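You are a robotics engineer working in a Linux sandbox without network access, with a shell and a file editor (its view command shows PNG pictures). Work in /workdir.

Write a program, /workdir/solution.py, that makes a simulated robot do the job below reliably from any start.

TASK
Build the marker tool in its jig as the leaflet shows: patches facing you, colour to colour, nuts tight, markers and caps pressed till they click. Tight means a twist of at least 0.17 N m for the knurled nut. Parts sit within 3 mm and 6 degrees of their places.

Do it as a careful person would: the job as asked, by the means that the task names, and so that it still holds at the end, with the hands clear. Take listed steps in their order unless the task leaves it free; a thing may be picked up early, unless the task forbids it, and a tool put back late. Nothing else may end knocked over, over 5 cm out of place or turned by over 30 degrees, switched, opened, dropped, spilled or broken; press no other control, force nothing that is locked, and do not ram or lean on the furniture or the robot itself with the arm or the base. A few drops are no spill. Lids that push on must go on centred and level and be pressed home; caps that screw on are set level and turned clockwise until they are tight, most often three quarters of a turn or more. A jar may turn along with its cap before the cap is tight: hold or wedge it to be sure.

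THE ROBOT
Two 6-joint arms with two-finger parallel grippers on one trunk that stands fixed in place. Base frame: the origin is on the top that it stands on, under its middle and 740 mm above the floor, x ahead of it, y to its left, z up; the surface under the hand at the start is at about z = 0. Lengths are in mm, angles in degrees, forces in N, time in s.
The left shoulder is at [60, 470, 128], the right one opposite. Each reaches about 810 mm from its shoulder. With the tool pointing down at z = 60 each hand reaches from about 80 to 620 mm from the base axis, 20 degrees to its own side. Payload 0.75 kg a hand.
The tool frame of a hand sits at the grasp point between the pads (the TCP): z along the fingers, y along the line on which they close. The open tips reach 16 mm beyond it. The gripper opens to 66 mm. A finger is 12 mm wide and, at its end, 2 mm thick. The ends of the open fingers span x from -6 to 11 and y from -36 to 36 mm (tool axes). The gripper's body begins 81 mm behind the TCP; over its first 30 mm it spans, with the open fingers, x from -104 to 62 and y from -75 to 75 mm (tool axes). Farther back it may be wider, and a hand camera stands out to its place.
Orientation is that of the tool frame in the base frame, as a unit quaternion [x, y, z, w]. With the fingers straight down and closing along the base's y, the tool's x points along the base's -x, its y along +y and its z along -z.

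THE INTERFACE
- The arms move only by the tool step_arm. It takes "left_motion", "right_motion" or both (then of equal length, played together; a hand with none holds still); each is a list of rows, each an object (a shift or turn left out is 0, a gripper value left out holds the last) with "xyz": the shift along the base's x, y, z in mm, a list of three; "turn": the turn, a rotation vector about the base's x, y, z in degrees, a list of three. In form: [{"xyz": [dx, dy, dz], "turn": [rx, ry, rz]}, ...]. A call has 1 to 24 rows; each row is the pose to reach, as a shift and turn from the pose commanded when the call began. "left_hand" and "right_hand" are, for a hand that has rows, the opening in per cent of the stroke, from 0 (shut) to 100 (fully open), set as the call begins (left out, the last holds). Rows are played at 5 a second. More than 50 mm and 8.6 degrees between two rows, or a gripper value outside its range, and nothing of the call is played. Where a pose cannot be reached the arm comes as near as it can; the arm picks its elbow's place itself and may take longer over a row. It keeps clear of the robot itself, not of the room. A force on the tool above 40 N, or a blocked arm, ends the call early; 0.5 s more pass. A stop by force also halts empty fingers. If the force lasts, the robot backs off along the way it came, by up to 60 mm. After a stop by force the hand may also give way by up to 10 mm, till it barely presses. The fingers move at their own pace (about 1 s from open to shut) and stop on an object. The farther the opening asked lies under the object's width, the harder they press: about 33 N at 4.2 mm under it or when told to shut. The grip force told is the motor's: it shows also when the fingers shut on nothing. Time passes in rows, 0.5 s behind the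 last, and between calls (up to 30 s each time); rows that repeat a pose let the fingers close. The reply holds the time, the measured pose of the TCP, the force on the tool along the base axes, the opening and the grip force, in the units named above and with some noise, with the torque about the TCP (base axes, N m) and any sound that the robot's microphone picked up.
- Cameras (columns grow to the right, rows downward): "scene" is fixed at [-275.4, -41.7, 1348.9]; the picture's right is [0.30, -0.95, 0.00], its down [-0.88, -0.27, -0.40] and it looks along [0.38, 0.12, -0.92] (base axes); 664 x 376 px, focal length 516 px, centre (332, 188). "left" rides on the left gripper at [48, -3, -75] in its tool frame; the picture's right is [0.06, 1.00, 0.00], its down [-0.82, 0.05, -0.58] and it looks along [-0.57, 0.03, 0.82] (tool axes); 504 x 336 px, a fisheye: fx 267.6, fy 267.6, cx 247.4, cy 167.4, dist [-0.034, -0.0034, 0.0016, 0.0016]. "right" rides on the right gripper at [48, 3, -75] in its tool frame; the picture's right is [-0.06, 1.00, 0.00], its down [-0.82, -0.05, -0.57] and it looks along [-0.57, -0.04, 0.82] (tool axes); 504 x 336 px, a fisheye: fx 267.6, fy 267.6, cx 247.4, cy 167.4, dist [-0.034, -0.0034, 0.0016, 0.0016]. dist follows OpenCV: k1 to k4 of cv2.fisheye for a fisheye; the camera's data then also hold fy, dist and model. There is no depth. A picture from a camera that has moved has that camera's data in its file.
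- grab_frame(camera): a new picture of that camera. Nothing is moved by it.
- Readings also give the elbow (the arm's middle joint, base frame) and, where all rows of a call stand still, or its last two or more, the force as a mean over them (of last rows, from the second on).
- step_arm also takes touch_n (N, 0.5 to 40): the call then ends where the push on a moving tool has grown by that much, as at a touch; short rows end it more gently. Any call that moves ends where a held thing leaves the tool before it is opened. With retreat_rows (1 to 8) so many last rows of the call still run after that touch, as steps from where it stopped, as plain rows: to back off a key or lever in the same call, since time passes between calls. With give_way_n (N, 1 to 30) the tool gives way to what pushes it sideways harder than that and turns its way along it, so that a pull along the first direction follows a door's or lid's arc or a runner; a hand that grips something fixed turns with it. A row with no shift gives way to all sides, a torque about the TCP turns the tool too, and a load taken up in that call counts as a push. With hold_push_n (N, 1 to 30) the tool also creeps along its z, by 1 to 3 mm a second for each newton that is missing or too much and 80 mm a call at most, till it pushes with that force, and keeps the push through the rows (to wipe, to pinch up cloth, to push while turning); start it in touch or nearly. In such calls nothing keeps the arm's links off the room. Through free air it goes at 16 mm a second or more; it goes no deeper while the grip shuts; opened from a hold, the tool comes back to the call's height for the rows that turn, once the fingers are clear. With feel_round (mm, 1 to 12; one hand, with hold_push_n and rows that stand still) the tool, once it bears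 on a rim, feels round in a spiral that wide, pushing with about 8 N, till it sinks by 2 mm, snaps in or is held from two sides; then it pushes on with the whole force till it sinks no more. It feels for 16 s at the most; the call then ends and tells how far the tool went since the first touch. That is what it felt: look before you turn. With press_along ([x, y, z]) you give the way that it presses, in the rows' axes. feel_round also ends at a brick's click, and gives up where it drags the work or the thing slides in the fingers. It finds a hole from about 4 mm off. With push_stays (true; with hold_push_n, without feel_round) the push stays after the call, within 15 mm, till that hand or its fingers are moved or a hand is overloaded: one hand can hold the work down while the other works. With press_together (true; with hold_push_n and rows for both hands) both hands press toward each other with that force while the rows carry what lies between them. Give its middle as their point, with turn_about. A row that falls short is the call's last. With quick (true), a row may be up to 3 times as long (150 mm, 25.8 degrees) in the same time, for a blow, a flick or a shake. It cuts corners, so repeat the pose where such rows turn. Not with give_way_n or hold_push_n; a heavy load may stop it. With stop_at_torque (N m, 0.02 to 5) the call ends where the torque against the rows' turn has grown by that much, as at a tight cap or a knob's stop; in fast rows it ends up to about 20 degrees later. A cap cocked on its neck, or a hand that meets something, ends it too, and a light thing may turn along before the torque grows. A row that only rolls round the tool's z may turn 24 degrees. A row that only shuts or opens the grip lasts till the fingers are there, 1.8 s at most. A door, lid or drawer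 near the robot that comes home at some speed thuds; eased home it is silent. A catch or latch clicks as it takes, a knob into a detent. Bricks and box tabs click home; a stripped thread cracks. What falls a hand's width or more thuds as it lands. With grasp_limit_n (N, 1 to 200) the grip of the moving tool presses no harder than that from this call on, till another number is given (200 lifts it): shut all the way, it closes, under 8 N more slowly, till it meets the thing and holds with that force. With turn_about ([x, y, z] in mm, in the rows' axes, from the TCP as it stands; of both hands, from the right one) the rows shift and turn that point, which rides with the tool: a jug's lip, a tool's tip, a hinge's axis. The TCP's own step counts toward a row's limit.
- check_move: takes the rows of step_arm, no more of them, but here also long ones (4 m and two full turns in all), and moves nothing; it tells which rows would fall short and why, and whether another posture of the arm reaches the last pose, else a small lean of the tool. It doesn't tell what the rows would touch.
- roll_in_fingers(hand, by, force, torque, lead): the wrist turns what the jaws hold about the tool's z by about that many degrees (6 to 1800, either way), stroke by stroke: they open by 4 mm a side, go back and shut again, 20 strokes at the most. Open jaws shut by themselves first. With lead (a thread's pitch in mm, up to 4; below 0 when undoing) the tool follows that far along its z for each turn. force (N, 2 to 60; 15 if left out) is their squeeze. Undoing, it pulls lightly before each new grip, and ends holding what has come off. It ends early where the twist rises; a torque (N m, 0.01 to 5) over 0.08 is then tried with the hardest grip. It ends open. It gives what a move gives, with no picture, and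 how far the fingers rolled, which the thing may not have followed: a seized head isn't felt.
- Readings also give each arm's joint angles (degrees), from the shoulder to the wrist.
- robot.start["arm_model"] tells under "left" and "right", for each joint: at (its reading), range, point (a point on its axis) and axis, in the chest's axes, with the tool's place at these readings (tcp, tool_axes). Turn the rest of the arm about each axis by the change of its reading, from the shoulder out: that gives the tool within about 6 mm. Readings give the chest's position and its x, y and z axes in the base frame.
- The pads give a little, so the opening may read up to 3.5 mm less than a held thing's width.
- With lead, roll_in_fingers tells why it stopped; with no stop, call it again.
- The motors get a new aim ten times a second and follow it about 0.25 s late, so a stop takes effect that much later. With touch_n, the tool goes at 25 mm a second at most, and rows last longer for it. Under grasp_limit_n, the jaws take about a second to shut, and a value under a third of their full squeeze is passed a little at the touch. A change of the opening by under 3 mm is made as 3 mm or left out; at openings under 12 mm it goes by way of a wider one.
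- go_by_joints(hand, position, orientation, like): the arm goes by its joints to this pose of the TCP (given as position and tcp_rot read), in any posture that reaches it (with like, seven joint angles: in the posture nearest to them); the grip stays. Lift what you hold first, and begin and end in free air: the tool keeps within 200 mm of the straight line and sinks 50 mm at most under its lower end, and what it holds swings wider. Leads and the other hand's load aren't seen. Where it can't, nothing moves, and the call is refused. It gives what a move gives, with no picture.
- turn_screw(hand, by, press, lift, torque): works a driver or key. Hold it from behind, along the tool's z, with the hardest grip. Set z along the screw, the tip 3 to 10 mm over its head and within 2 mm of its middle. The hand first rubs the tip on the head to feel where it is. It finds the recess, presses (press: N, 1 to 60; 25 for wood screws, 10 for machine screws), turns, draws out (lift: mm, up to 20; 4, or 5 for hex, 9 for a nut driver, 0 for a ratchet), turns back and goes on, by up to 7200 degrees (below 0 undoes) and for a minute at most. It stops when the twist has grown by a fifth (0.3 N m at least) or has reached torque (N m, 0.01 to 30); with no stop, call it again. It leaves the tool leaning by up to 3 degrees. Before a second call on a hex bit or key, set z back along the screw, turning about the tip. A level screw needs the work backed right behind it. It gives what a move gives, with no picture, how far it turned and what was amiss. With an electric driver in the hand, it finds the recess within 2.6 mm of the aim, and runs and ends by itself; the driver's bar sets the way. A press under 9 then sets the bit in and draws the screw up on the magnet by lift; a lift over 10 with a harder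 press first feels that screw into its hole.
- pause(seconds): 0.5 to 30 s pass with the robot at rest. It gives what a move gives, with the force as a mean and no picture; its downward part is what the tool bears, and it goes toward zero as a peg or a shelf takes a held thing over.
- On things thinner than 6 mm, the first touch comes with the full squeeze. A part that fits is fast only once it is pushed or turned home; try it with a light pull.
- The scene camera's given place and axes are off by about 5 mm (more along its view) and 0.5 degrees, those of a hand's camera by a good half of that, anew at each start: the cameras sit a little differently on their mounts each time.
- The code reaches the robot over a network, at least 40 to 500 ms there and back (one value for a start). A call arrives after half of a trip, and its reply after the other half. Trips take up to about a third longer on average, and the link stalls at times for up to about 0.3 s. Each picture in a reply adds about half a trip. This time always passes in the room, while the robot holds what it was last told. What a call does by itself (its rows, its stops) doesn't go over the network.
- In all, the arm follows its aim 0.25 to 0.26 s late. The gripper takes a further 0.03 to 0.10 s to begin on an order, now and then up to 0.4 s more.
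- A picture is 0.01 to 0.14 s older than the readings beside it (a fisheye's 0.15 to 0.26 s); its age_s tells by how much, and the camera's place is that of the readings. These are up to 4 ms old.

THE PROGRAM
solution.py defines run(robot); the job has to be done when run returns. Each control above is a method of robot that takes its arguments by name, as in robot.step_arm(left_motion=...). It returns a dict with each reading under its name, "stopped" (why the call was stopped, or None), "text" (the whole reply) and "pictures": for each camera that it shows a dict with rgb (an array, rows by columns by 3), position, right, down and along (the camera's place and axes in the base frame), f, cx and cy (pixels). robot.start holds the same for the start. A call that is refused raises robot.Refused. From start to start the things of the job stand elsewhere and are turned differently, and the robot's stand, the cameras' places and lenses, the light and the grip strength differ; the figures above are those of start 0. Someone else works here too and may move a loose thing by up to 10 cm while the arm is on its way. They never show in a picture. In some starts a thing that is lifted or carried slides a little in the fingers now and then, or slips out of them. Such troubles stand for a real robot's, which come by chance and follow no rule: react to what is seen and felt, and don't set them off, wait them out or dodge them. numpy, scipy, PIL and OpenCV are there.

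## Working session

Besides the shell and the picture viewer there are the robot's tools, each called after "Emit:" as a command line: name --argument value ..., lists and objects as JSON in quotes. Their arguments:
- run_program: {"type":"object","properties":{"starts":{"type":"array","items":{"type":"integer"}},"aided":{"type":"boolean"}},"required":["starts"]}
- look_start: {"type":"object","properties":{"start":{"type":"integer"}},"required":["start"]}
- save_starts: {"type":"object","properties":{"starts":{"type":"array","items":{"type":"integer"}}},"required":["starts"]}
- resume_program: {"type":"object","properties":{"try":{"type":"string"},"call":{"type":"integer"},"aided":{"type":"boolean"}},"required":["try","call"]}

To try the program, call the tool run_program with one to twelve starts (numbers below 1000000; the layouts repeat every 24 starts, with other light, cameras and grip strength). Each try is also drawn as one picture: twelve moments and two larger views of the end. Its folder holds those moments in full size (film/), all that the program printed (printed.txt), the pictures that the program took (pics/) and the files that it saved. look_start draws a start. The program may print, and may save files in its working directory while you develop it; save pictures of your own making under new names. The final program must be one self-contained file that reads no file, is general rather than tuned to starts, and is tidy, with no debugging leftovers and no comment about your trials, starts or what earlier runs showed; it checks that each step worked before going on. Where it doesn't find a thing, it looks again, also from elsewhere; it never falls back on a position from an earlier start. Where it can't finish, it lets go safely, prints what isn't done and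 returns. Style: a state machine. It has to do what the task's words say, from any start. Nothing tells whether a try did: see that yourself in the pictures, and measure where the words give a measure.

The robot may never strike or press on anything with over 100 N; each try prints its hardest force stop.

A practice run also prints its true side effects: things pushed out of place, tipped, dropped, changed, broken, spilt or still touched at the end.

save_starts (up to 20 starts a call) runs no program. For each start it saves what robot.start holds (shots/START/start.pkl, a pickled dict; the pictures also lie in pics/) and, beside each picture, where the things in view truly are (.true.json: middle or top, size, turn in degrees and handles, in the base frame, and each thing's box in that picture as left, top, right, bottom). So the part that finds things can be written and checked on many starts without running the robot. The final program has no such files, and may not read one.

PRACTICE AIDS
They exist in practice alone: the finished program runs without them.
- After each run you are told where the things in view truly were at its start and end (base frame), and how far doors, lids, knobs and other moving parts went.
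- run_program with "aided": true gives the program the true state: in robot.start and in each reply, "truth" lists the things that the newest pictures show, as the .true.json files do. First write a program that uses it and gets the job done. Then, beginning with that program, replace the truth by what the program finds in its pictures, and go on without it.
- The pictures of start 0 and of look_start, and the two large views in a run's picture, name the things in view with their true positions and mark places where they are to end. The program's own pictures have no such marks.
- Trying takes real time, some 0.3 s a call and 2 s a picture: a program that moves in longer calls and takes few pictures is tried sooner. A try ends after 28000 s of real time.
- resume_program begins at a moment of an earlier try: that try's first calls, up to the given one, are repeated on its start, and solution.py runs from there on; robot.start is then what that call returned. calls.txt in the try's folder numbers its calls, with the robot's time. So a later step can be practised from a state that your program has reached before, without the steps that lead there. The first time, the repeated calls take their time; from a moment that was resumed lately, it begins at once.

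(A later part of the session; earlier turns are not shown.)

```bash
cd /workdir; cat src/h_find.py
```

```text
# ------------------------------------------------------------ finding things

BENCH = (0.0, 620.0, -290.0, 660.0)


class Chart:
    """A grid over a part of the bench, onto which the views are laid at a chosen height."""

    def __init__(self, views, bounds=BENCH, step=2.0):
        self.views, self.step = views, step
        self.xy = np.stack(np.meshgrid(np.arange(*bounds[:2], step), np.arange(*bounds[2:], step), indexing="ij"), -1)
        self.fields = {}

    def points(self, z):
        return np.dstack([self.xy, z + np.zeros(self.xy.shape[:2])])

    def laid(self, z, others=()):
        """For each view, its pixel under each cell, and how much it counts there."""
        points = self.points(z)
        for view in self.views:
            weight = np.clip((560 - np.linalg.norm(points - view.eye, axis=-1)) / 260, 0, 1)
            uv = np.zeros(self.xy.shape, np.float32)
            uv[weight > 0], seen = in_sight(view, points[weight > 0], others)
            weight[weight > 0] *= seen
            yield view, uv, weight.astype(np.float32)

    def edges(self, z):
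        """The edges at a height, as vectors of twice their direction."""
        if z not in self.fields:
            total, count = 0.0, 0.7
            for view, uv, weight in self.laid(z):
                image = np.log(cv2.GaussianBlur(sample(view.rgb, uv).astype(np.float32), (0, 0), 0.7) + 12)
                gx, gy = (cv2.Sobel(image, -1, *order) / 8 for order in ((0, 1), (1, 0)))
                field = np.dstack([(gx * gx - gy * gy).sum(2), 2 * (gx * gy).sum(2)])
                weight = cv2.erode(weight, np.ones((5, 5)))
                total += field * (weight / (np.hypot(field[..., 0], field[..., 1]) + 0.004))[..., None]
                count += weight
            self.fields[z] = cv2.GaussianBlur(total / count[..., None], (0, 0), 0.8)
        return self.fields[z]

    def peaks(self, score, count, apart):
        """The cells of the best scores that lie some way apart."""
        score, found = score.copy(), []
        for _ in range(count):
            cell = np.unravel_index(score.argmax(), score.shape)
            found.append(cell)
            score[np.linalg.norm(self.xy - self.xy[cell], axis=-1) < apart] = -np.inf
        return found

    def likely_poses(self, shape, base, levels, yaws, count=3):
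        """Upright poses at which a shape's level edges best match those of the chart."""
        half, scores = int(shape.radius / self.step + norm(shape.middle[:2]) / self.step) + 2, []
        for yaw in yaws:
            score = 0.0
            for level in levels:
                edges = shape.edges[(np.abs(shape.edges[:, 2] - level) < 0.1) & (np.abs(shape.edges[:, 5]) < 0.1)]
                at = np.rint(edges[:, :3] @ about(2, yaw).T / self.step).astype(int) + half
                twice = 2 * (np.arctan2(edges[:, 4], edges[:, 3]) + math.radians(yaw + 90))
                for k, part in enumerate((np.cos(twice), np.sin(twice))):
                    kernel = np.zeros((2 * half + 1,) * 2, np.float32)
                    np.add.at(kernel, (at[:, 0], at[:, 1]), part)
                    score += cv2.filter2D(self.edges(base + level)[..., k], -1, kernel, borderType=cv2.BORDER_CONSTANT)
            scores.append(score)
        best = np.argmax(scores, axis=0)
        return [flat_pose(*self.xy[c], base, yaws[best[c]]) for c in self.peaks(np.max(scores, axis=0), count, 25)]


def nearest_views(views, point, count=7, others=()):
    """The closest views that have a point in sight."""
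    around = point + np.array([(0, 0, 0), (25, 0, 0), (-25, 0, 0), (0, 25, 0), (0, -25, 0)])
    seeing = [v for v in views if norm(v.eye - point) < 520 and in_sight(v, around, others)[1].sum() > 1]
    return sorted(seeing, key=lambda v: norm(v.eye - point))[:count]


LEVELS = {"jig": (10, 84.5), "marker rack": (8.5, 40.5), "plate rack": (8,), "housing": (80,), "plate": (10,)}


def find_big(kind, chart, others, bases=(0.0,), yaws=range(0, 360, 4)):
    """The best pose of an upright thing with straight edges, and the share of its edges found."""
    shape, fits = SHAPES[kind], []
    for base in bases:
        for T in chart.likely_poses(shape, base, LEVELS[kind], yaws):
            views = nearest_views(chart.views, place(T, shape.middle))
            for turned in (T, T @ flat_pose(0, 0, 0, 180)) if kind in ("housing", "plate rack") else (T,):
                turned = shifted(turned, place(T, shape.middle) - place(turned, shape.middle))
                fits.append(fit_edges(shape, turned, views, (4, 4, 4, 1, 1, 3), others))
    return max(fits, key=lambda fit: fit[1])


# Colours are log(R / G), log(B / G), counted from a neutral grey.
HUES = {"orange": (0.64, -0.77), "purple": (0.44, 0.9), "teal": (-1.0, 0.05)}
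MAT_COLOUR = np.array([-0.18, 0.15])


def chroma(view):
    if "chroma" not in view.cache:
        light = np.log(cv2.GaussianBlur(view.rgb.astype(np.float32), (0, 0), 0.8) + 3)
        view.cache["chroma"] = light[..., ::2] - light[..., 1:2]
    return view.cache["chroma"] - view.arm.cast


def balance_colours(arm, views):
    """Takes a camera's colour cast from the mat, which fills most of the bench."""
    points, arm.cast = Chart([], (80, 460, -200, 560), 12).points(0).reshape(-1, 3), np.zeros(2, np.float32)
    seen = [sample(chroma(v), uv[ok]) for v in views if v.arm is arm for uv, ok in [in_sight(v, points)]]
    arm.cast = (np.median(np.vstack(seen), axis=0) - MAT_COLOUR).astype(np.float32)


def evidence(view, colour):
    """From 0 to 1, how much each pixel looks like a colour or, with none, like a spring's thin wire."""
    if ("evidence", colour) not in view.cache:
        if colour:
            a, b = HUES[colour]
            along, off = chroma(view) @ np.float32((a, b)), np.abs(chroma(view) @ np.float32((-b, a)))
            value = (along - 1.1 * np.maximum(off - 0.08, 0) - 0.22) / 0.2
        else:
            smooth = cv2.GaussianBlur(view.rgb, (0, 0), 0.8).astype(np.float32)
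            plain = cv2.GaussianBlur(cv2.medianBlur(view.rgb, 9), (0, 0), 0.8).astype(np.float32)
            fine = cv2.GaussianBlur(np.linalg.norm(smooth - plain, axis=2), (0, 0), 0.8)
            value = np.maximum(fine / np.median(fine[open_mask(view) > 0]) - 1.3, 0) / 4
            value = cv2.morphologyEx(value, cv2.MORPH_CLOSE, cv2.getStructuringElement(cv2.MORPH_ELLIPSE, (5, 5)))
        view.cache["evidence", colour] = np.clip(value, 0, 1 if colour else 9).astype(np.float32)
    return view.cache["evidence", colour]


def own_evidence(view, thing, colour):
    """A mask of the pixels where a known thing itself shows a colour or fine lines."""
    mask = np.zeros(view.rgb.shape[:2], np.uint8)
    if thing.kind == "housing" or thing.kind in ROUND and colour in (None, thing.colour):
        points = patch(BORES[COLOURS.index(colour)])[:, :3] if colour and thing.kind == "housing" else thing.shape.rims
        hull = cv2.convexHull(view.project(place(thing.T, points)).astype(np.int32))
        cv2.polylines(cv2.fillConvexPoly(mask, hull, 1), [hull], True, 1, 5)
    elif colour is None:
        for u, v in edge_samples(view, thing.shape, thing.T, spacing=2)[1]:
            cv2.circle(mask, (round(u), round(v)), 3, 1, -1)
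    return mask > 0


def unexplained(view, colour, others):
    """The pixels where the known things give no evidence of their own."""
    mask = open_mask(view) > 0
    for thing in others:
        if thing.kind in SHAPES and angle_between(thing.middle - view.eye, view.T[:3, 2]) < 85:
            key = "own", thing.kind, thing.T.tobytes(), colour
            if key not in view.cache:
                view.cache[key] = np.nonzero(own_evidence(view, thing, colour))
            mask[view.cache[key]] = False
    return mask.astype(np.float32)


BORE_RINGS = np.array([ring(z, 8)[::3, :3] for z in (0, 30)])


class Blob:
    """The evidence for a small part round one place, against which its outline is tried."""

    def __init__(self, views, colour, others, point, size):
        self.layers = []
        for view in views:
            far = norm(point - view.eye)
            grid = np.stack(np.meshgrid(np.arange(0, 504, 4), np.arange(0, 336, 4)), -1) + 1.5
            off = np.linalg.norm(grid - view.project(point), axis=-1)
            near = off < 1.3 * size * view.f / far + 6
            seen = near.astype(np.float32)
            seen[near] = in_sight(view, view.eye + view.rays(grid[near]) * (far - 16), others)[1]
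            seen = (cv2.resize(seen, view.rgb.shape[1::-1]) > 0.7) * unexplained(view, colour, others)
            value = evidence(view, colour)
            if colour is None:
                core = cv2.resize((off < 11 * view.f / far).astype(np.float32), view.rgb.shape[1::-1]) * seen > 0.5
                value = np.minimum(value / max(np.percentile(value[core], 40), 0.5), 1) if core.any() else value
            both = np.dstack([((2.6 if colour else 2) * value - 1) * seen, seen]) * (far / view.f) ** 2
            self.layers.append((view, np.cumsum(both, axis=1, dtype=np.float32)))

    def score(self, shape, T):
        hollow = self.measure(place(T, BORE_RINGS), True) if shape.clear else (0, 0)
        return self.measure(place(T, shape.rims))[0] - hollow[0]

    def measure(self, points, through=False):
        """The evidence inside the points' outline (or through two rings), less that against, and the area seen."""
        total = np.zeros(2)
        for view, sums in self.layers:
            uv = view.project(points).astype(np.float32)
            if through:
                area, uv = cv2.intersectConvexConvex(*map(cv2.convexHull, uv))
                if area < 4:
                    continue
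            hull = cv2.convexHull(uv)[:, 0]
            hull = np.vstack([hull, hull[:1]])
            run = np.r_[0, np.cumsum(np.hypot(*np.diff(hull, axis=0).T))]
            at = np.linspace(0, run[-1], 161)
            u, v = np.interp(at, run, hull[:, 0]), np.interp(at, run, hull[:, 1])
            total += (v[2::2] - v[:-2:2]) @ sample(sums, np.c_[np.clip(u[1::2] - 0.5, 0, 503), v[1::2]])
        return total

    def climb(self, shape, T, moves, scales=(3, 1.5, 0.7)):
        """Moves a pose by the given twists while its score grows."""
        best = self.score(shape, T)
        for scale in scales:
            for _ in range(5):
                before = best
                for move in np.vstack([moves, -moves]):
                    new = twisted(T, scale * move, place(T, shape.middle))
                    score = self.score(shape, new)
                    if score > best:
                        T, best = new, score
                if best == before:
                    break
        return T, best

    def contrast(self, shape, T):
        """How much more evidence there is inside the outline than round it, from 0 to about 1."""
        points = place(T, shape.rims)
        middle = place(T, shape.middle)
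        inner, outer = self.measure(points), self.measure(points + 9 * unit(points - middle))
        around = (outer[0] - inner[0] - 50) / (outer[1] - inner[1] + 100)
        if shape.clear:
            inner -= self.measure(place(T, BORE_RINGS), True)
        return (min(inner[0] / (inner[1] + 100), 1) - around) / 2


def support(things, xy):
    """The height of what a small part would rest on."""
    points = np.concatenate([xy, np.full(np.shape(xy)[:-1] + (1,), 4.0)], -1)
    height = np.zeros(points.shape[:-1])
    for thing in things:
        if thing.kind in ("jig", "marker rack", "plate rack"):
            height = np.where(thing.distance(points) < 1, thing.shape.boxes[0, 2, 1], height)
    return height


def is_lying(T):
    return abs(T[2, 2]) < 0.7


def lying_pose(shape, point, yaw):
    """A round part lying on a point with its z axis along a heading."""
    R = np.c_[-EZ, heading(yaw + 90), heading(yaw)]
    return pose(point + EZ * shape.rounds[:, 4].max() - R @ shape.middle, R)


SLIDES, SPIN = np.eye(6)[:2], np.eye(6)[5:] * 3


def refit(thing, views, others, slack=3.0):
    """A resting part's pose as the views show it, and how sure it is that it is there (above 0.4: it is)."""
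    shape, T, lying = thing.shape, thing.T, is_lying(thing.T)
    under = support(others, (thing.middle + np.outer((-1, 0, 1), thing.axis) * (shape.radius + 4))[:, :2])
    level = thing.kind in ROUND and (not lying or np.ptp(under) == 0 and thing.kind != "nut")
    if level and lying:
        T = lying_pose(shape, np.r_[thing.middle[:2], under[1]], azimuth(thing.axis))
    if thing.kind == "spring":
        blob = Blob(views, None, others, thing.middle, 45)
        T, _ = blob.climb(shape, T, np.vstack([SLIDES, SPIN]) if lying else SLIDES, (2, 1, 0.4))
        return T, blob.contrast(shape, T)
    tilt, rise = 0.5 if level else 4.0, 0.25 if thing.kind == "nut" else 0.7
    T, share = fit_edges(shape, T, views, (slack, slack, rise, tilt, tilt, slack), others, (6, 4, 3, 2, 1.5, 1, 1))
    if thing.kind == "nut":
        return T, min(share * 1.3, nut_likeness(T, views, others))
    return T, min(share * 1.3, 1.5 * colour_shown(thing, T, views, others) if thing.colour else 1)


def held_part(view, thing, hold, point):
    """A thing's pose in the hand, where it may have slid down or turned about a point, and how sure that is."""
    if thing.kind == "spring":
        return held_spring(view, hold)

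    def fit(slid, spread, reaches):
        T = shifted(view.tool @ hold, -slid * EZ)
        return fit_edges(thing.shape, T, [view], spread, (), reaches, view.tool[:3, :3], point)

    def merit(fit):
        shift = place(fit[0], point) - place(view.tool @ hold, point)
        return fit[1] + 0.08 * (fit is fits[0]) - 0.015 * norm(shift[:2]) - 0.04 * max(shift[2], 0)

    fits = [fit(0, (0.4, 0.4, 0.5, 1, 0.6, 1), (4, 3, 2, 1.5, 1, 1))]
    fits += [fit(slid, (1.5, 0.4, 1.5, 1, 4, 1), (8, 5, 3, 2, 1.5, 1, 1)) for slid in (0, 4, 9)]
    T, share = max(fits, key=merit)
    return inverse(view.tool) @ T, share


def held_spring(view, hold):
    """Shifts a helix sideways onto the wire, which is warmer in colour than what lies behind it."""
    rgb, wire = cv2.GaussianBlur(view.rgb.astype(np.float32), (0, 0), 0.9), spring_wire()
    red, blue = np.exp(-view.arm.cast)
    warmth = rgb @ np.float32((red, 0.15, -blue)) / (cv2.GaussianBlur(rgb[..., 1], (0, 0), 8) + 10)
    moved = lambda x: hold @ pose((x[0], x[1], 0))

    def misfit(x):
        uv, seen = in_sight(view, place(view.tool @ moved(x), wire @ about(2, 20 * x[2])))
        aside = 1.8 * unit(np.gradient(uv, axis=0)[:, ::-1] * (1, -1))
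        ridge = np.array([2, -1, -1]) @ sample(warmth, [uv, uv + aside, uv - aside])
        return 0.025 * norm(x[:2]) ** 2 - 30 * (np.clip(ridge, -0.12, 0.12) * seen).mean()

    starts = sorted(np.array(list(itertools.product(np.arange(-1.5, 2, 0.5), (0,), range(18)))), key=misfit)
    simplex = np.vstack([np.zeros(3), 0.4 * np.eye(3)])
    best = min((minimize(misfit, x, method="Nelder-Mead", options={"initial_simplex": x + simplex, "maxfev": 100})
                for x in starts[:4]), key=lambda fit: fit.fun)
    return moved(best.x), -best.fun


def anchor_pose(thing, T, views, others):
    """The pose of a thing that takes a part, from views along one line that have it near T.

    A marker's tip has play, and shows so nearly from the side that its distance can't be told from its height.
    """
    axes, tip = about(2, azimuth(thing.middle - views[-1].eye)), thing.kind == "marker"
    spread = (0.2, 1.5, 1.5) if tip else (0.7, 0.7, 0.5)
    shifts = [(0, 0), (0, -2.2), (0, 2.2)] if tip else [(0, 0)] + [1.5 * heading(a)[:2] for a in range(0, 360, 60)]
    fits = [fit_edges(thing.shape, shifted(T, axes[:, :2] @ shift), views, (*spread, 0.1, 0.1, 0.2), others, axes=axes)
            for shift in shifts]
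    found, share = max(fits, key=lambda fit: fit[1] + 0.03 * (fit is fits[0]))
    print("  anchor", (found[:3, 3] - T[:3, 3]) @ axes, round(share, 2))  # DEV
    if tip:
        found[2, 3] = T[2, 3]
    return found if share > 0.2 else T


def seated_pose(thing, views, others):
    """The pose of a part that is in its place or stands proud of it, and the share of its edges found."""
    spread = (0.5, 0.5, 3, 0.4, 0.4, 0.4) if thing.kind in ROUND else (2, 2, 3, 2, 2, 2)
    fits = [fit_edges(thing.shape, shifted(thing.T, up * EZ), views, spread, others, (6, 4, 3, 2, 1.5, 1, 1))
            for up in (0, 5, 10, 16)]
    return max(fits, key=lambda fit: fit[1] + 0.05 * (fit is fits[0]))


def glints_in(mouth, view):
    """Whether a spring's wire shows in the mouth of a bore."""
    uv, seen = in_sight(view, place(mouth, np.vstack([ring(0, r)[:, :3] for r in np.linspace(1, 8, 6)])))
    return seen.mean() > 0.6 and np.percentile(sample(evidence(view, None), uv[seen]), 95) > 1.2


def best_reading(views, kinds, colour, others, point):
    """The part, standing or lying, that best explains the views round a point, and how sure that is."""
    if "nut" in kinds:
        return fallen_nut(views, others, point)
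    blob, tried = Blob(views, colour, others, point + 12 * EZ, 70), []
    for kind in kinds:
        shape = SHAPES[kind]
        lying = [lying_pose(shape, point, yaw) for yaw in range(0, 180 if len(shape.rounds) == 1 else 360, 15)]
        for T, moves in ((pose(point), SLIDES), (max(lying, key=lambda T: blob.score(shape, T)), [*SLIDES, *SPIN])):
            T, score = blob.climb(shape, T, np.array(moves), (4, 2, 1))
            tried.append([Thing(kind, shape, T, colour), blob.contrast(shape, T), score])
    most = max(score for _, _, score in tried)
    for reading in tried:
        if colour and reading[1] > 0.4 and reading[2] > 0.6 * most:
            reading[0].T, reading[1] = refit(reading[0], views, others)
        elif colour:
            reading[1] = 0.0
    return max(tried, key=lambda reading: max(reading[1], 0) * reading[2])[:2]


def find_blobs(chart, kinds, colour, others, count):
    """Things of some kinds where a colour, or wire, stands out; each with its contrast, the best first."""
    floor = support(others, chart.xy)
    total, weights = 0.0, 0.0
    for view, uv, weight in chart.laid(floor + 10, others):
        weight = weight * sample(unexplained(view, colour, others), uv, cv2.INTER_NEAREST)
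        spread = lambda image: cv2.GaussianBlur(image, (0, 0), (3 if colour else 5) / chart.step)
        total = total + spread(sample(np.minimum(evidence(view, colour), 1), uv) * weight)
        weights = weights + spread(weight)
    score = total / (weights + 0.5) * (np.min([t.distance(chart.points(floor + 10)) for t in others], axis=0) > 4)
    found = []
    for cell in chart.peaks(score, count, 20):
        point = np.r_[chart.xy[cell], floor[cell]]
        if score[cell] > 0.2 and all(thing.distance(point + 10 * EZ) > 6 for thing, _ in found):
            thing, contrast = best_reading(nearest_views(chart.views, point + 10 * EZ, 6, others), kinds, colour, others, point)
            if all(norm(thing.middle - other.middle) > 14 for other, _ in found):
                found.append((thing, contrast))
    return sorted(found, key=lambda reading: -reading[1])


def nut_likeness(T, views, others):
    """Near 1 where the views show a grey disc with a dark hole in it."""
    values = []
    for view in views:
        facing = unit(view.eye - T[:3, 3]) @ T[:3, 2]
        z, r = (16, 7.5) if facing > 0 else (0, 5.5)
        uv, seen = in_sight(view, place(T, np.vstack([ring(z, 1.2)[:, :3], ring(z, r)[::4, :3]])), others)
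        if seen.all() and abs(facing) > 0.3:
            light, tint = sample(view.rgb, uv).mean(1), np.median(sample(chroma(view), uv[12:]), axis=0)
            hole = np.clip(3 * (1 - np.percentile(light[:12], 25) / np.percentile(light[12:], 20)), 0, 1)
            values.append(hole * (is_lying(T) or norm(tint) < 0.15))
    return sum(values) / (len(values) + 0.3)


def fallen_nut(views, others, point):
    """The nut, on its edge or upside down, that best explains the views round a point, and how sure that is."""
    shape = SHAPES["nut"]
    poses = [lying_pose(shape, point, yaw) for yaw in range(0, 360, 20)] + [pose(point + 16 * EZ, about(0, 180))]
    T, _ = max((fit_edges(shape, T, views, (5, 5, 0.5, 1, 1, 8), others, (8, 6, 4, 3, 2, 1)) for T in poses), key=lambda fit: fit[1])
    nut = Thing("nut", shape, T)
    nut.T, sure = refit(nut, views, others)
    return nut, sure


def find_nuts(chart, others):
    """Nuts standing on the bench or on a base, each with how likely it is, the best first."""
    shape, found = SHAPES["nut"], []
    for base in (0.0, 10.0):
        for T in chart.likely_poses(shape, base, (16,), (0,), 12):
            if abs(support(others, T[:2, 3]) - base) < 3 and min(t.distance(place(T, (0, 0, 12))) for t in others) > 4:
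                views = nearest_views(chart.views, T[:3, 3], 6, others)
                T, share = fit_edges(shape, T, views, (3, 3, 1.5, 0.1, 0.1, 0.1), others, (3, 2, 1.5, 1))
                found.append((Thing("nut", shape, T), nut_likeness(T, views, others) * min(share / 0.4, 1)))
    return sorted(found, key=lambda reading: -reading[1])


def patches_match(T, views, others):
    """How well the housing's patches show where they would be at the pose T."""
    points, total = place(T, [(x, -17.5, 64) for x in BORES]), 0.0
    for view in views:
        uv, seen = in_sight(view, points, [*others, Thing("housing", SHAPES["housing"], T)], -0.3)
        total += seen @ [2 * sample(evidence(view, colour), at[None])[0] - 1 for colour, at in zip(COLOURS, uv)]
    return total


def find_leaflet(bench, points, views, others):
    """The leaflet leans back behind the jig; its print gives most of the scene's points."""
    points = place(inverse(bench), points)
    x, y, z = points[(points[:, 0] > 200) & (points[:, 2] > 5) & (np.abs(points[:, 1]) < 240)].T
    A, usual = np.c_[np.ones(len(x)), y, z], np.array([248, 0, 0.58])
    plane, firm = usual, np.diag([0.01, 400, 25])
    for scale in (20, 10, 5, 3, 2, 2):
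        weighted = A.T / (1 + ((x - A @ plane) / scale) ** 2) ** 2
        plane = np.linalg.solve(weighted @ A + firm, weighted @ x + firm @ usual)
    R = about(2, -math.degrees(math.atan(plane[1]))) @ about(1, math.degrees(math.atan(plane[2])))
    sheet, T = Shape([(0, 1, -210, 210, 0, 297)]), bench @ pose((plane[0], 0, 0), R)
    views = sorted(views, key=lambda view: -len(edge_samples(view, sheet, T)[0]))[:6]
    T, _ = max((fit_edges(sheet, T @ pose((0, side, 0)), views, (1, 8, 4, 0.3, 0.3, 0.3), others, (5, 3, 1.5), T[:3, :3])
                for side in range(-40, 41, 10)), key=lambda fit: fit[1])
    return Thing("leaflet", Shape([(0, 160, -216, 216, 0, 305), (-12, 0, -216, 216, -14, 8)]), T)


def open_end_lead(thing, views, others):
    """Above 0 where the hole of a cap or plunger shows, dark in a lighter rim, at the end at which its pose has it."""
    lead = 0.0
    for view in views:
        T, _ = refit(thing, [view], others)
        eye = place(inverse(T), view.eye)
        on_top = eye[2] > thing.shape.middle[2]
        end = on_top * thing.shape.rounds[:, 3].max() * EZ
        facing, up = unit(eye - end)[2] * (1 if on_top else -1), unit(eye * (1, 1, 0))
        face = place(T, end + np.arange(-1, 1.1)[:, None, None] * up + np.arange(-7, 7.1, 0.2)[:, None] * np.cross(EZ, up))
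        uv, seen = in_sight(view, face.reshape(-1, 3), others)
        if facing > 0.2 and seen.all():
            light = np.log(sample(cv2.GaussianBlur(view.rgb, (0, 0), 0.6), uv).max(1) + 3.0).reshape(face.shape[:2])
            rim = np.maximum(light[:, :13], light[:, -13:]).min()
            hollow = min(rim - np.percentile(light[:, 15:-15], 15) - 0.36, 0.5)
            lead += facing * (hollow if on_top != (thing.kind == "cap") else -hollow)
    return lead


def end_for_end(thing):
    return thing.T @ twisted(pose(), np.r_[0, 0, 0, 180, 0, 0], thing.shape.middle)


def colour_shown(thing, T, views, others):
    """The share of a round part's coloured body that shows its colour, were it at the pose T."""
    z0, z1, r = thing.shape.rounds[0, 2:]
    points, total, count = np.linspace(z0 + 4, z1 - 4, 12)[:, None] * EZ, 0.0, 0.2
    for view in nearest_views(views, place(T, points[-1]), 6, others):
        toward = unit(place(inverse(T), view.eye) - points[-1]) * (1, 1, 0)
        uv, seen = in_sight(view, place(T, points + 0.8 * r * unit(toward)), others, 3.0)
        total += toward @ toward * sample(evidence(view, thing.colour), uv[seen]).sum()
        count += toward @ toward * seen.sum()
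    return total / count
```

```bash
cd /workdir; cat src/k_cell.py src/f_parts.py src/e_fit.py
```

```text
# ------------------------------------------------------------------ the cell

PARK = {"left": (300, 470, 260), "right": (300, -470, 260)}
# Place of the tool, heading of the camera, lean and its heading.
SURVEY = {
    "left": [((190, 270, 200), -15, -20, -5), ((180, 140, 210), 0, -25, -20), ((190, 260, 210), 25, 20, -155),
             ((350, 110, 180), 70, 25, -110), ((420, 470, 210), 155, -25, 170), ((340, 420, 210), 25, -25, 30),
             ((260, 440, 220), 15, -20, 0), ((410, 460, 190), 25, 30, -145), ((220, 430, 180), -45, 0, 0),
             ((170, 80, 210), 125, 30, -35), ((390, 280, 210), 165, 20, -20), ((410, 490, 250), -170, 30, 20)],
    "right": [((390, -110, 230), -65, 20, 100), ((390, -40, 200), -35, 25, 130), ((160, 30, 200), 5, 20, 160),
              ((170, -110, 220), 95, -20, 90), ((310, -100, 190), 95, -20, 85), ((320, -180, 190), 100, 5, -55),
              ((350, -170, 200), 160, 20, -35), ((410, -100, 230), -180, 30, -25)],
}


class Cell:
    """The two arms in their room, and what they have found there."""

    def __init__(self, robot):
        self.robot, self.room = robot, Room()
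        self.left, self.right = self.arms = [Arm(self, side) for side in ("left", "right")]
        self.views, self.combings, self.clicks = [], 0, 0
        self.jig = None

    def call(self, name, **arguments):
        reply = getattr(self.robot, name)(**arguments)
        if reply.get("heard"): print("  HEARD", reply["heard"])  # DEV
        self.clicks += any(word in str(reply.get("heard")) for word in ("snap", "click"))
        if "left_position" in reply:
            for arm in self.arms:
                arm.take(reply)
                if arm.load is not None:
                    arm.load.T = arm.T @ arm.hold
        return reply

    def picture(self, arm):
        return View(arm, self.call("grab_frame", camera=arm.side)["pictures"][arm.side])

    def travel(self, arm, q, rest=2, width=None):
        """Goes to joint readings through free air, after the other arm has made room."""
        for other in self.arms:
            if other is not arm and q is not None:
                self.park(other)
        self.go(arm, q, rest, width)

    def park(self, arm):
        if norm(arm.T[:3, 3] - PARK[arm.side]) > 40:
            self.go(arm, reachable(arm, pose(PARK[arm.side], tool_turn(0))), 0)

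    def go(self, arm, q, rest, width=None):
        way = None if q is None else self.room.way(arm, q, max(arm.width, width or 0))
        if way is None:
            raise Trouble(f"the {arm.side} arm has no free way")
        arm.follow(way, rest=rest, width=width)

    def look_from(self, arm, q):
        self.travel(arm, q, width=66 if arm.load is None else None)
        return self.picture(arm)

    def arm_for(self, point):
        return self.left if point[1] > -30 else self.right

    def look_at(self, point, looks, far=150.0, skip=(), slant=5):
        """Views of a point along about the given headings."""
        arm, views = self.arm_for(point), []
        for look in looks:
            q = viewpoint(self.room, arm, point, look, far, skip, slant)
            if q is not None and self.room.way(arm, q, 66, False) is not None:
                views.append(self.look_from(arm, q))
        return views

    def look_over(self):
        """Views of the whole bench, with both hands."""
        views = []
        for arm in self.arms:
            for point, *turns in SURVEY[arm.side]:
                for lift in (0, 50):
                    q = reachable(arm, pose(point + lift * EZ, tool_turn(*turns)))
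                    if q is not None and self.room.clearance(arm, q, 66) > 5 and self.room.way(arm, q, 66, False) is not None:
                        views.append(self.look_from(arm, q))
                        break
        return views

    def comb(self):
        """Closer views of the whole bench, from other sides each time."""
        self.combings += 1
        views = []
        for row, y in enumerate(range(540, -240, -130)):
            for column, x in enumerate((150, 310, 470)[::1 - 2 * (row % 2)]):
                point = np.array([x, y, 0.0])
                swing = wrap(100 * (row + column) + 70 * self.combings, 240)
                views += self.look_at(point, [azimuth(point - self.arm_for(point).shoulder) + swing], 240, self.room.things)
        return views

    def add(self, kind, T, colour=None, shape=None):
        self.room.things.append(Thing(kind, shape or SHAPES[kind], T, colour))
        return self.room.things[-1]

    def survey(self):
        """Looks over the bench with both hands, calibrates the arms and finds the large things."""
        room = self.room
        unknown = [self.add("bench", pose(), shape=Shape([(30, 600, -700, 600, 0, 135)])),
                   self.add("leaflet", pose((455, 200, 0), about(1, 30)), shape=Shape([(0, 10, -260, 260, 0, 330)]))]
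        try:
            self.views = self.look_over()
        finally:
            room.things = [t for t in room.things if t not in unknown]
        points = calibrate(self.arms, self.views)
        for arm in self.arms:
            balance_colours(arm, self.views)
        jig, share = find_big("jig", Chart(self.views, (80, 420, 0, 400)), [], yaws=range(78, 103, 3))
        if share < 0.4:
            raise Trouble("the jig was not found")
        for arm in self.arms:
            arm.fix[14] -= jig[2, 3]
        for view in self.views:
            view.set_pose(shifted(view.T, -jig[2, 3] * EZ))
        self.jig = self.add("jig", flat_pose(*jig[:2, 3], 0, yaw_of(jig) - 180))
        bench = self.jig.T @ flat_pose(0, 0, 0, 90)
        room.wall = place(bench, (0, 436, 0))[1]
        self.add("other kit", bench, shape=Shape([(-60, 215, -900, -405, 0, 80), (250, 420, -900, -535, 0, 260)]))
        room.things.append(find_leaflet(bench, points - jig[2, 3] * EZ, self.views, room.standing()))
        chart = Chart(self.views, step=2.5)
        for kind, yaws in (("marker rack", range(-150, -30, 4)), ("plate rack", range(-150, -30, 4))):
            T, share = find_big(kind, chart, room.standing(), yaws=yaws)
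            if share > 0.35:
                self.add(kind, T)

    def drift(self, view):
        """The small motion from the surveyed jig to the one in a view: what the arm's calibration leaves there."""
        jig = self.jig
        T, share = fit_edges(jig.shape, jig.T, [view], (1, 1, 0.6, 0.1, 0.1, 0.2), self.room.standing(jig), (6, 4, 3, 2, 1, 1))
        return T @ inverse(jig.T) if share > 0.4 else pose()

    @property
    def holes(self):
        return [t.T @ pose((x, 0, 8.5)) for t in self.room.things if t.kind == "marker rack" for x in (-52, 0, 52)]

    def fill_rack(self, markers):
        """Takes markers that did not show to stand in the rack's other holes, till a closer look tells."""
        free = [T for T in self.holes if all(m.T is None or norm(m.T - T) > 5 for m in markers)]
        for marker, T in zip([m for m in markers if m.T is None], free):
            marker.T = T

    def detect(self, lost, views, bounds=BENCH, blanks=()):
        """Looks for lost parts in the views, the plainest kinds first. Blanks are places known to be empty."""
        room, fine, coarse = self.room, Chart(views, bounds, 2.0), Chart(views, bounds, 3.0)
        of = lambda *kinds: [part for part in lost if part.kind in kinds and part.T is None]
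        for part in lost:
            part.T = None
        for part in of("housing"):
            T, share = find_big("housing", fine, room.standing(), yaws=range(0, 180, 4))
            if share > 0.4:
                others = room.standing()
                part.T = max((T, T @ flat_pose(0, 0, 0, 180)), key=lambda T: patches_match(T, views, others))
        for part in of("plate"):
            T, share = find_big("plate", fine, room.standing(), (16.0, 0.0), range(0, 180, 4))
            part.T = T if share > 0.4 else None
        for part in of("marker"):
            shown = [colour_shown(part, T, views, room.standing()) for T in self.holes]
            part.T = self.holes[np.argmax(shown)] if max(shown, default=0) > 0.3 else None
        if of("nut"):
            for part, (found, likeness) in zip(of("nut"), find_nuts(fine, room.standing())):
                part.T = found.T if likeness > 0.5 else None
        for colour, *sought in [(colour, "plunger", "cap", "marker") for colour in COLOURS] + [(None, "spring"), (None, "nut")]:
            wanted = [part for part in of(*sought) if part.colour == colour]
            kinds = sorted({part.kind for part in wanted})
            readings = find_blobs(coarse, kinds, colour, room.standing(), 5 if colour else 10) if wanted else []
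            for found, contrast in readings:
                part = next((part for part in wanted if part.kind == found.kind and part.T is None), None)
                if part is not None and contrast > 0.4 and all(norm(found.middle - p) > 15 for p in blanks):
                    part.T = found.T


# --------------------------------------------------------------------- parts

COLOURS = ("orange", "purple", "teal")
ROUND = ("spring", "plunger", "nut", "marker", "cap")
BORES, STUDS = (-30.0, 0.0, 30.0), (-66.0, 66.0)
HOUSING_TOP, PLATE_TOP, SEAT = 80.0, 90.0, 10.0


def jig_shape():
    boxes = [(-109.5, 109.5, -44, 44, 0, 10)]
    for side in (-1, 1):
        span = lambda a, b: sorted((side * a, side * b))
        boxes += [(*span(56, 85), -23.8, 23.8, 10, 74.7), (*span(78.3, 85), -23.8, 23.8, 74.7, 84.5),
                  (*span(56, 78.3), -23.8, -17.4, 74.7, 84.5), (*span(56, 78.3), 17.4, 23.8, 74.7, 84.5)]
    return Shape(boxes, marks=[ring(10, 4.7, x, y) for x in (-98, 98) for y in (-33, 33)])


def spring_wire():
    turns = np.linspace(0, 7.5, 240)
    z = np.interp(turns, (0, 0.9, 6.6, 7.5), (0.7, 1.9, 28.1, 29.3))
    return np.c_[9.5 * np.cos(2 * np.pi * turns), 9.5 * np.sin(2 * np.pi * turns), z]


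def patch(x):
    return outline(*[(x + dx, -17, z) for dx, z in ((-11.4, 51.3), (11.4, 51.3), (11.4, 75.7), (-11.4, 75.7))])


SHAPES = {
    "jig": jig_shape(),
    "marker rack": Shape([(-85, 85, -85, 25, 0, 8.5), (-75, 75, -16, 16, 8.5, 40.5)],
                         [(x, -62, 8.5, 23.5, 4.9) for x in (-52, 0, 52)]),
    "plate rack": Shape([(-90, 90, -90.5, 28.6, 0, 8), (-49, -42, -23, 23, 8, 16), (42, 49, -23, 23, 8, 16)],
                        [(x, -62.6, 8, 20.3, 6.4) for x in (-55, 0, 55)]),
    "housing": Shape([(-78, 78, -17, 17, 64.7, 80), (-46.5, 46.5, -17, 17, 8.3, 64.7)],
                     [(0, 0, 0, 3, 30)] + [(x, 0, 80, 98, 2.3) for x in STUDS],
                     [ring(80, 11.25, x) for x in BORES] + [patch(x) for x in BORES]),
    "plate": Shape([(-78, 78, -17, 17, 0, 10)], (),
                   [ring(10, 10.2, x) for x in BORES] + [ring(10, 3.5, x) for x in STUDS]),
    "spring": turned_shape((0, 30, 10.2), clear=True),
    "plunger": turned_shape((2, 34.5, 10.95), (34.5, 50, 9), marks=[ring(50, 6.1)]),
    "nut": turned_shape((5.8, 14.05, 11.8), (14.05, 16, 11), (0, 5.8, 7), smooth=True, marks=[
        ring(*circle) for circle in ((0, 3.15), (0, 7), (5.8, 11.8), (14.05, 11.8), (16, 11), (16, 3.15))]),
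    "marker": turned_shape((0, 20, 5), (20, 82.3, 5.7), (82.3, 84.6, 6.85), (84.6, 100, 5.2), (100, 105.6, 4.6),
                           (105.6, 114.7, 3), (114.7, 119, 1.7), (119, 122, 1.1), smooth=True, marks=[
        ring(*circle) for circle in ((0, 5), (84.6, 6.85), (84.6, 5.2), (105.6, 4.3), (114.7, 1.8))]),
    "cap": turned_shape((0, 47, 7.4), (47, 49.1, 6.6), marks=[ring(0, 7.35), ring(0, 5.9), ring(49.1, 6.6)], smooth=True),
}


# ------------------------------------------------------------- fitting edges

def open_mask(view):
    """The pixels that show neither the fingers nor the lens's rim."""
    if "open" not in view.cache:
        mask = view.lens_mask().astype(np.uint8)
        back = inverse(view.arm.true_mount())
        for finger in finger_points(view.width, np.linspace(16, -68, 20), (0, 0.5, 1)):
            uv = view.pixels(place(back, finger))
            for a in range(19):
                cv2.fillConvexPoly(mask, cv2.convexHull(np.vstack([uv[a::20], uv[a + 1::20]]).astype(np.int32)), 0)
        view.cache["open"] = cv2.erode(mask, np.ones((7, 7)), borderType=cv2.BORDER_CONSTANT, borderValue=0)
    return view.cache["open"]


def in_sight(view, points, others=(), margin=1.0):
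    """Where points show in a view, and which of them nothing hides."""
    uv = view.project(points)
    seen = sample(open_mask(view), uv, cv2.INTER_NEAREST) > 0
    for other in others:
        if seen.any() and lies_between(other, view.eye, points[seen]):
            seen[seen] = ~other.hides(view.eye, points[seen], margin)
    return uv, seen


def lies_between(thing, eye, points):
    reach, to = points - eye, thing.middle - eye
    along = np.clip(reach @ to / (reach ** 2).sum(1), 0, 1)
    return ((reach * along[:, None] - to) ** 2).sum(1).min() < (thing.shape.radius + 3) ** 2


def edge_map(view):
    """How strong an edge each pixel has, in units of the grain, as a vector of twice its direction."""
    if "edges" not in view.cache:
        rgb = view.rgb.astype(np.float32)
        grey = rgb.mean(2, keepdims=True)
        image = cv2.GaussianBlur(grey + 1.6 * (rgb - grey), (0, 0), 0.7)
        gx, gy = cv2.Scharr(image, -1, 1, 0), cv2.Scharr(image, -1, 0, 1)
        field = np.dstack([(gx * gx - gy * gy).sum(2), 2 * (gx * gy).sum(2)])
        grain = np.percentile(np.hypot(field[..., 0], field[..., 1])[open_mask(view) > 0], 35)
        view.cache["edges"] = field / np.float32(grain)
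    return view.cache["edges"]


def edge_samples(view, shape, T, others=(), spacing=2.5):
    """A shape's visible edge points: where they are, where they show, and the normals there."""
    eye = place(inverse(T), view.eye)
    edges = shape.seen_edges(eye, max(1, int(spacing * norm(eye - shape.middle) / view.f / EDGE_STEP)))
    points = place(T, edges[:, :3])
    uv, seen = in_sight(view, points, others)
    points, uv = points[seen], uv[seen]
    along = view.project(points + 0.1 * edges[seen, 3:] @ T[:3, :3].T) - uv
    long = np.hypot(*along.T) > 0.03 * view.f / norm(eye - shape.middle)
    return points[long], uv[long], unit(along[long, ::-1] * (1, -1))


def across(field, uv, normals):
    """The strength of the edges at uv that lie across the normals."""
    values = sample(field, uv)
    nx, ny = normals[..., 0], normals[..., 1]
    return values[..., 0] * (nx * nx - ny * ny) + values[..., 1] * 2 * nx * ny


def nearest_edges(view, uv, normals, reach):
    """For each sample, the distance along its normal to the likeliest edge, and how clear that is."""
    steps = np.arange(-math.ceil(2 * reach) - 2, math.ceil(2 * reach) + 3.0)
    places = uv[:, None] + steps[:, None] * normals[:, None]
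    along = normals[:, None, ::-1] * (1.0, -1.0)
    strength = np.maximum(sum(across(edge_map(view), places + k * along, normals[:, None]) for k in (-1, 0, 1)) / 3, 0)
    strength = np.sqrt(strength) * sample(open_mask(view), places, cv2.INTER_NEAREST)
    before, here, after = strength[:, :-2], strength[:, 1:-1], strength[:, 2:]
    peak = (here >= before) & (here > after)
    offset = steps[1:-1] + np.clip(0.5 * (after - before) / np.maximum(2 * here - before - after, 1e-6), -0.5, 0.5)
    clear = peak * here ** 2 / (here ** 2 + 10) * (0.5 + 0.5 * here / (here.max(1, keepdims=True) + 1e-6))
    best = (np.arange(len(uv)), (clear * np.exp(-0.5 * (offset / reach) ** 2)).argmax(1))
    return offset[best], clear[best]


def fit_edges(shape, T, views, spread, others=(), reaches=(4, 3, 2, 1.5, 1, 1), axes=None, about=None):
    """Moves a shape from T until its edges lie on those of the views.

    spread is how far T may be off: shift and turn about the given axes.
    Returns the pose, and the share of its edges that were found.
    """
    axes = np.kron(np.eye(2), np.eye(3) if axes is None else axes)
    about = place(T, shape.middle if about is None else about)
    first, moved, share = T, np.zeros(6), 0.0
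    for reach in reaches:
        A, b = np.diag(np.asarray(spread, float) ** -2), -moved / np.square(spread)
        found = count = 0
        for view in views:
            points, uv, normals = edge_samples(view, shape, T, others)
            if len(points) < 4:
                continue
            offset, clear = nearest_edges(view, uv, normals, reach)
            shift = np.stack([((view.project(points + 0.01 * e) - uv) * normals).sum(1) * 100 for e in np.eye(3)], 1)
            J = np.c_[shift, np.radians(np.cross(points - about - axes[:3, :3] @ moved[:3], shift))] @ axes
            weight = clear / (1 + (offset / reach) ** 2) ** 2
            weight *= 2 / reach / (1 + weight.sum() / 150)
            A += J.T @ (J * weight[:, None])
            b += J.T @ (weight * offset)
            found, count = found + (clear * np.exp(-0.5 * (offset / 0.9) ** 2)).sum(), count + len(points)
        moved += np.linalg.solve(A, b)
        T, share = twisted(first, axes @ moved, about), found / (count + 10)
    return T, share
```

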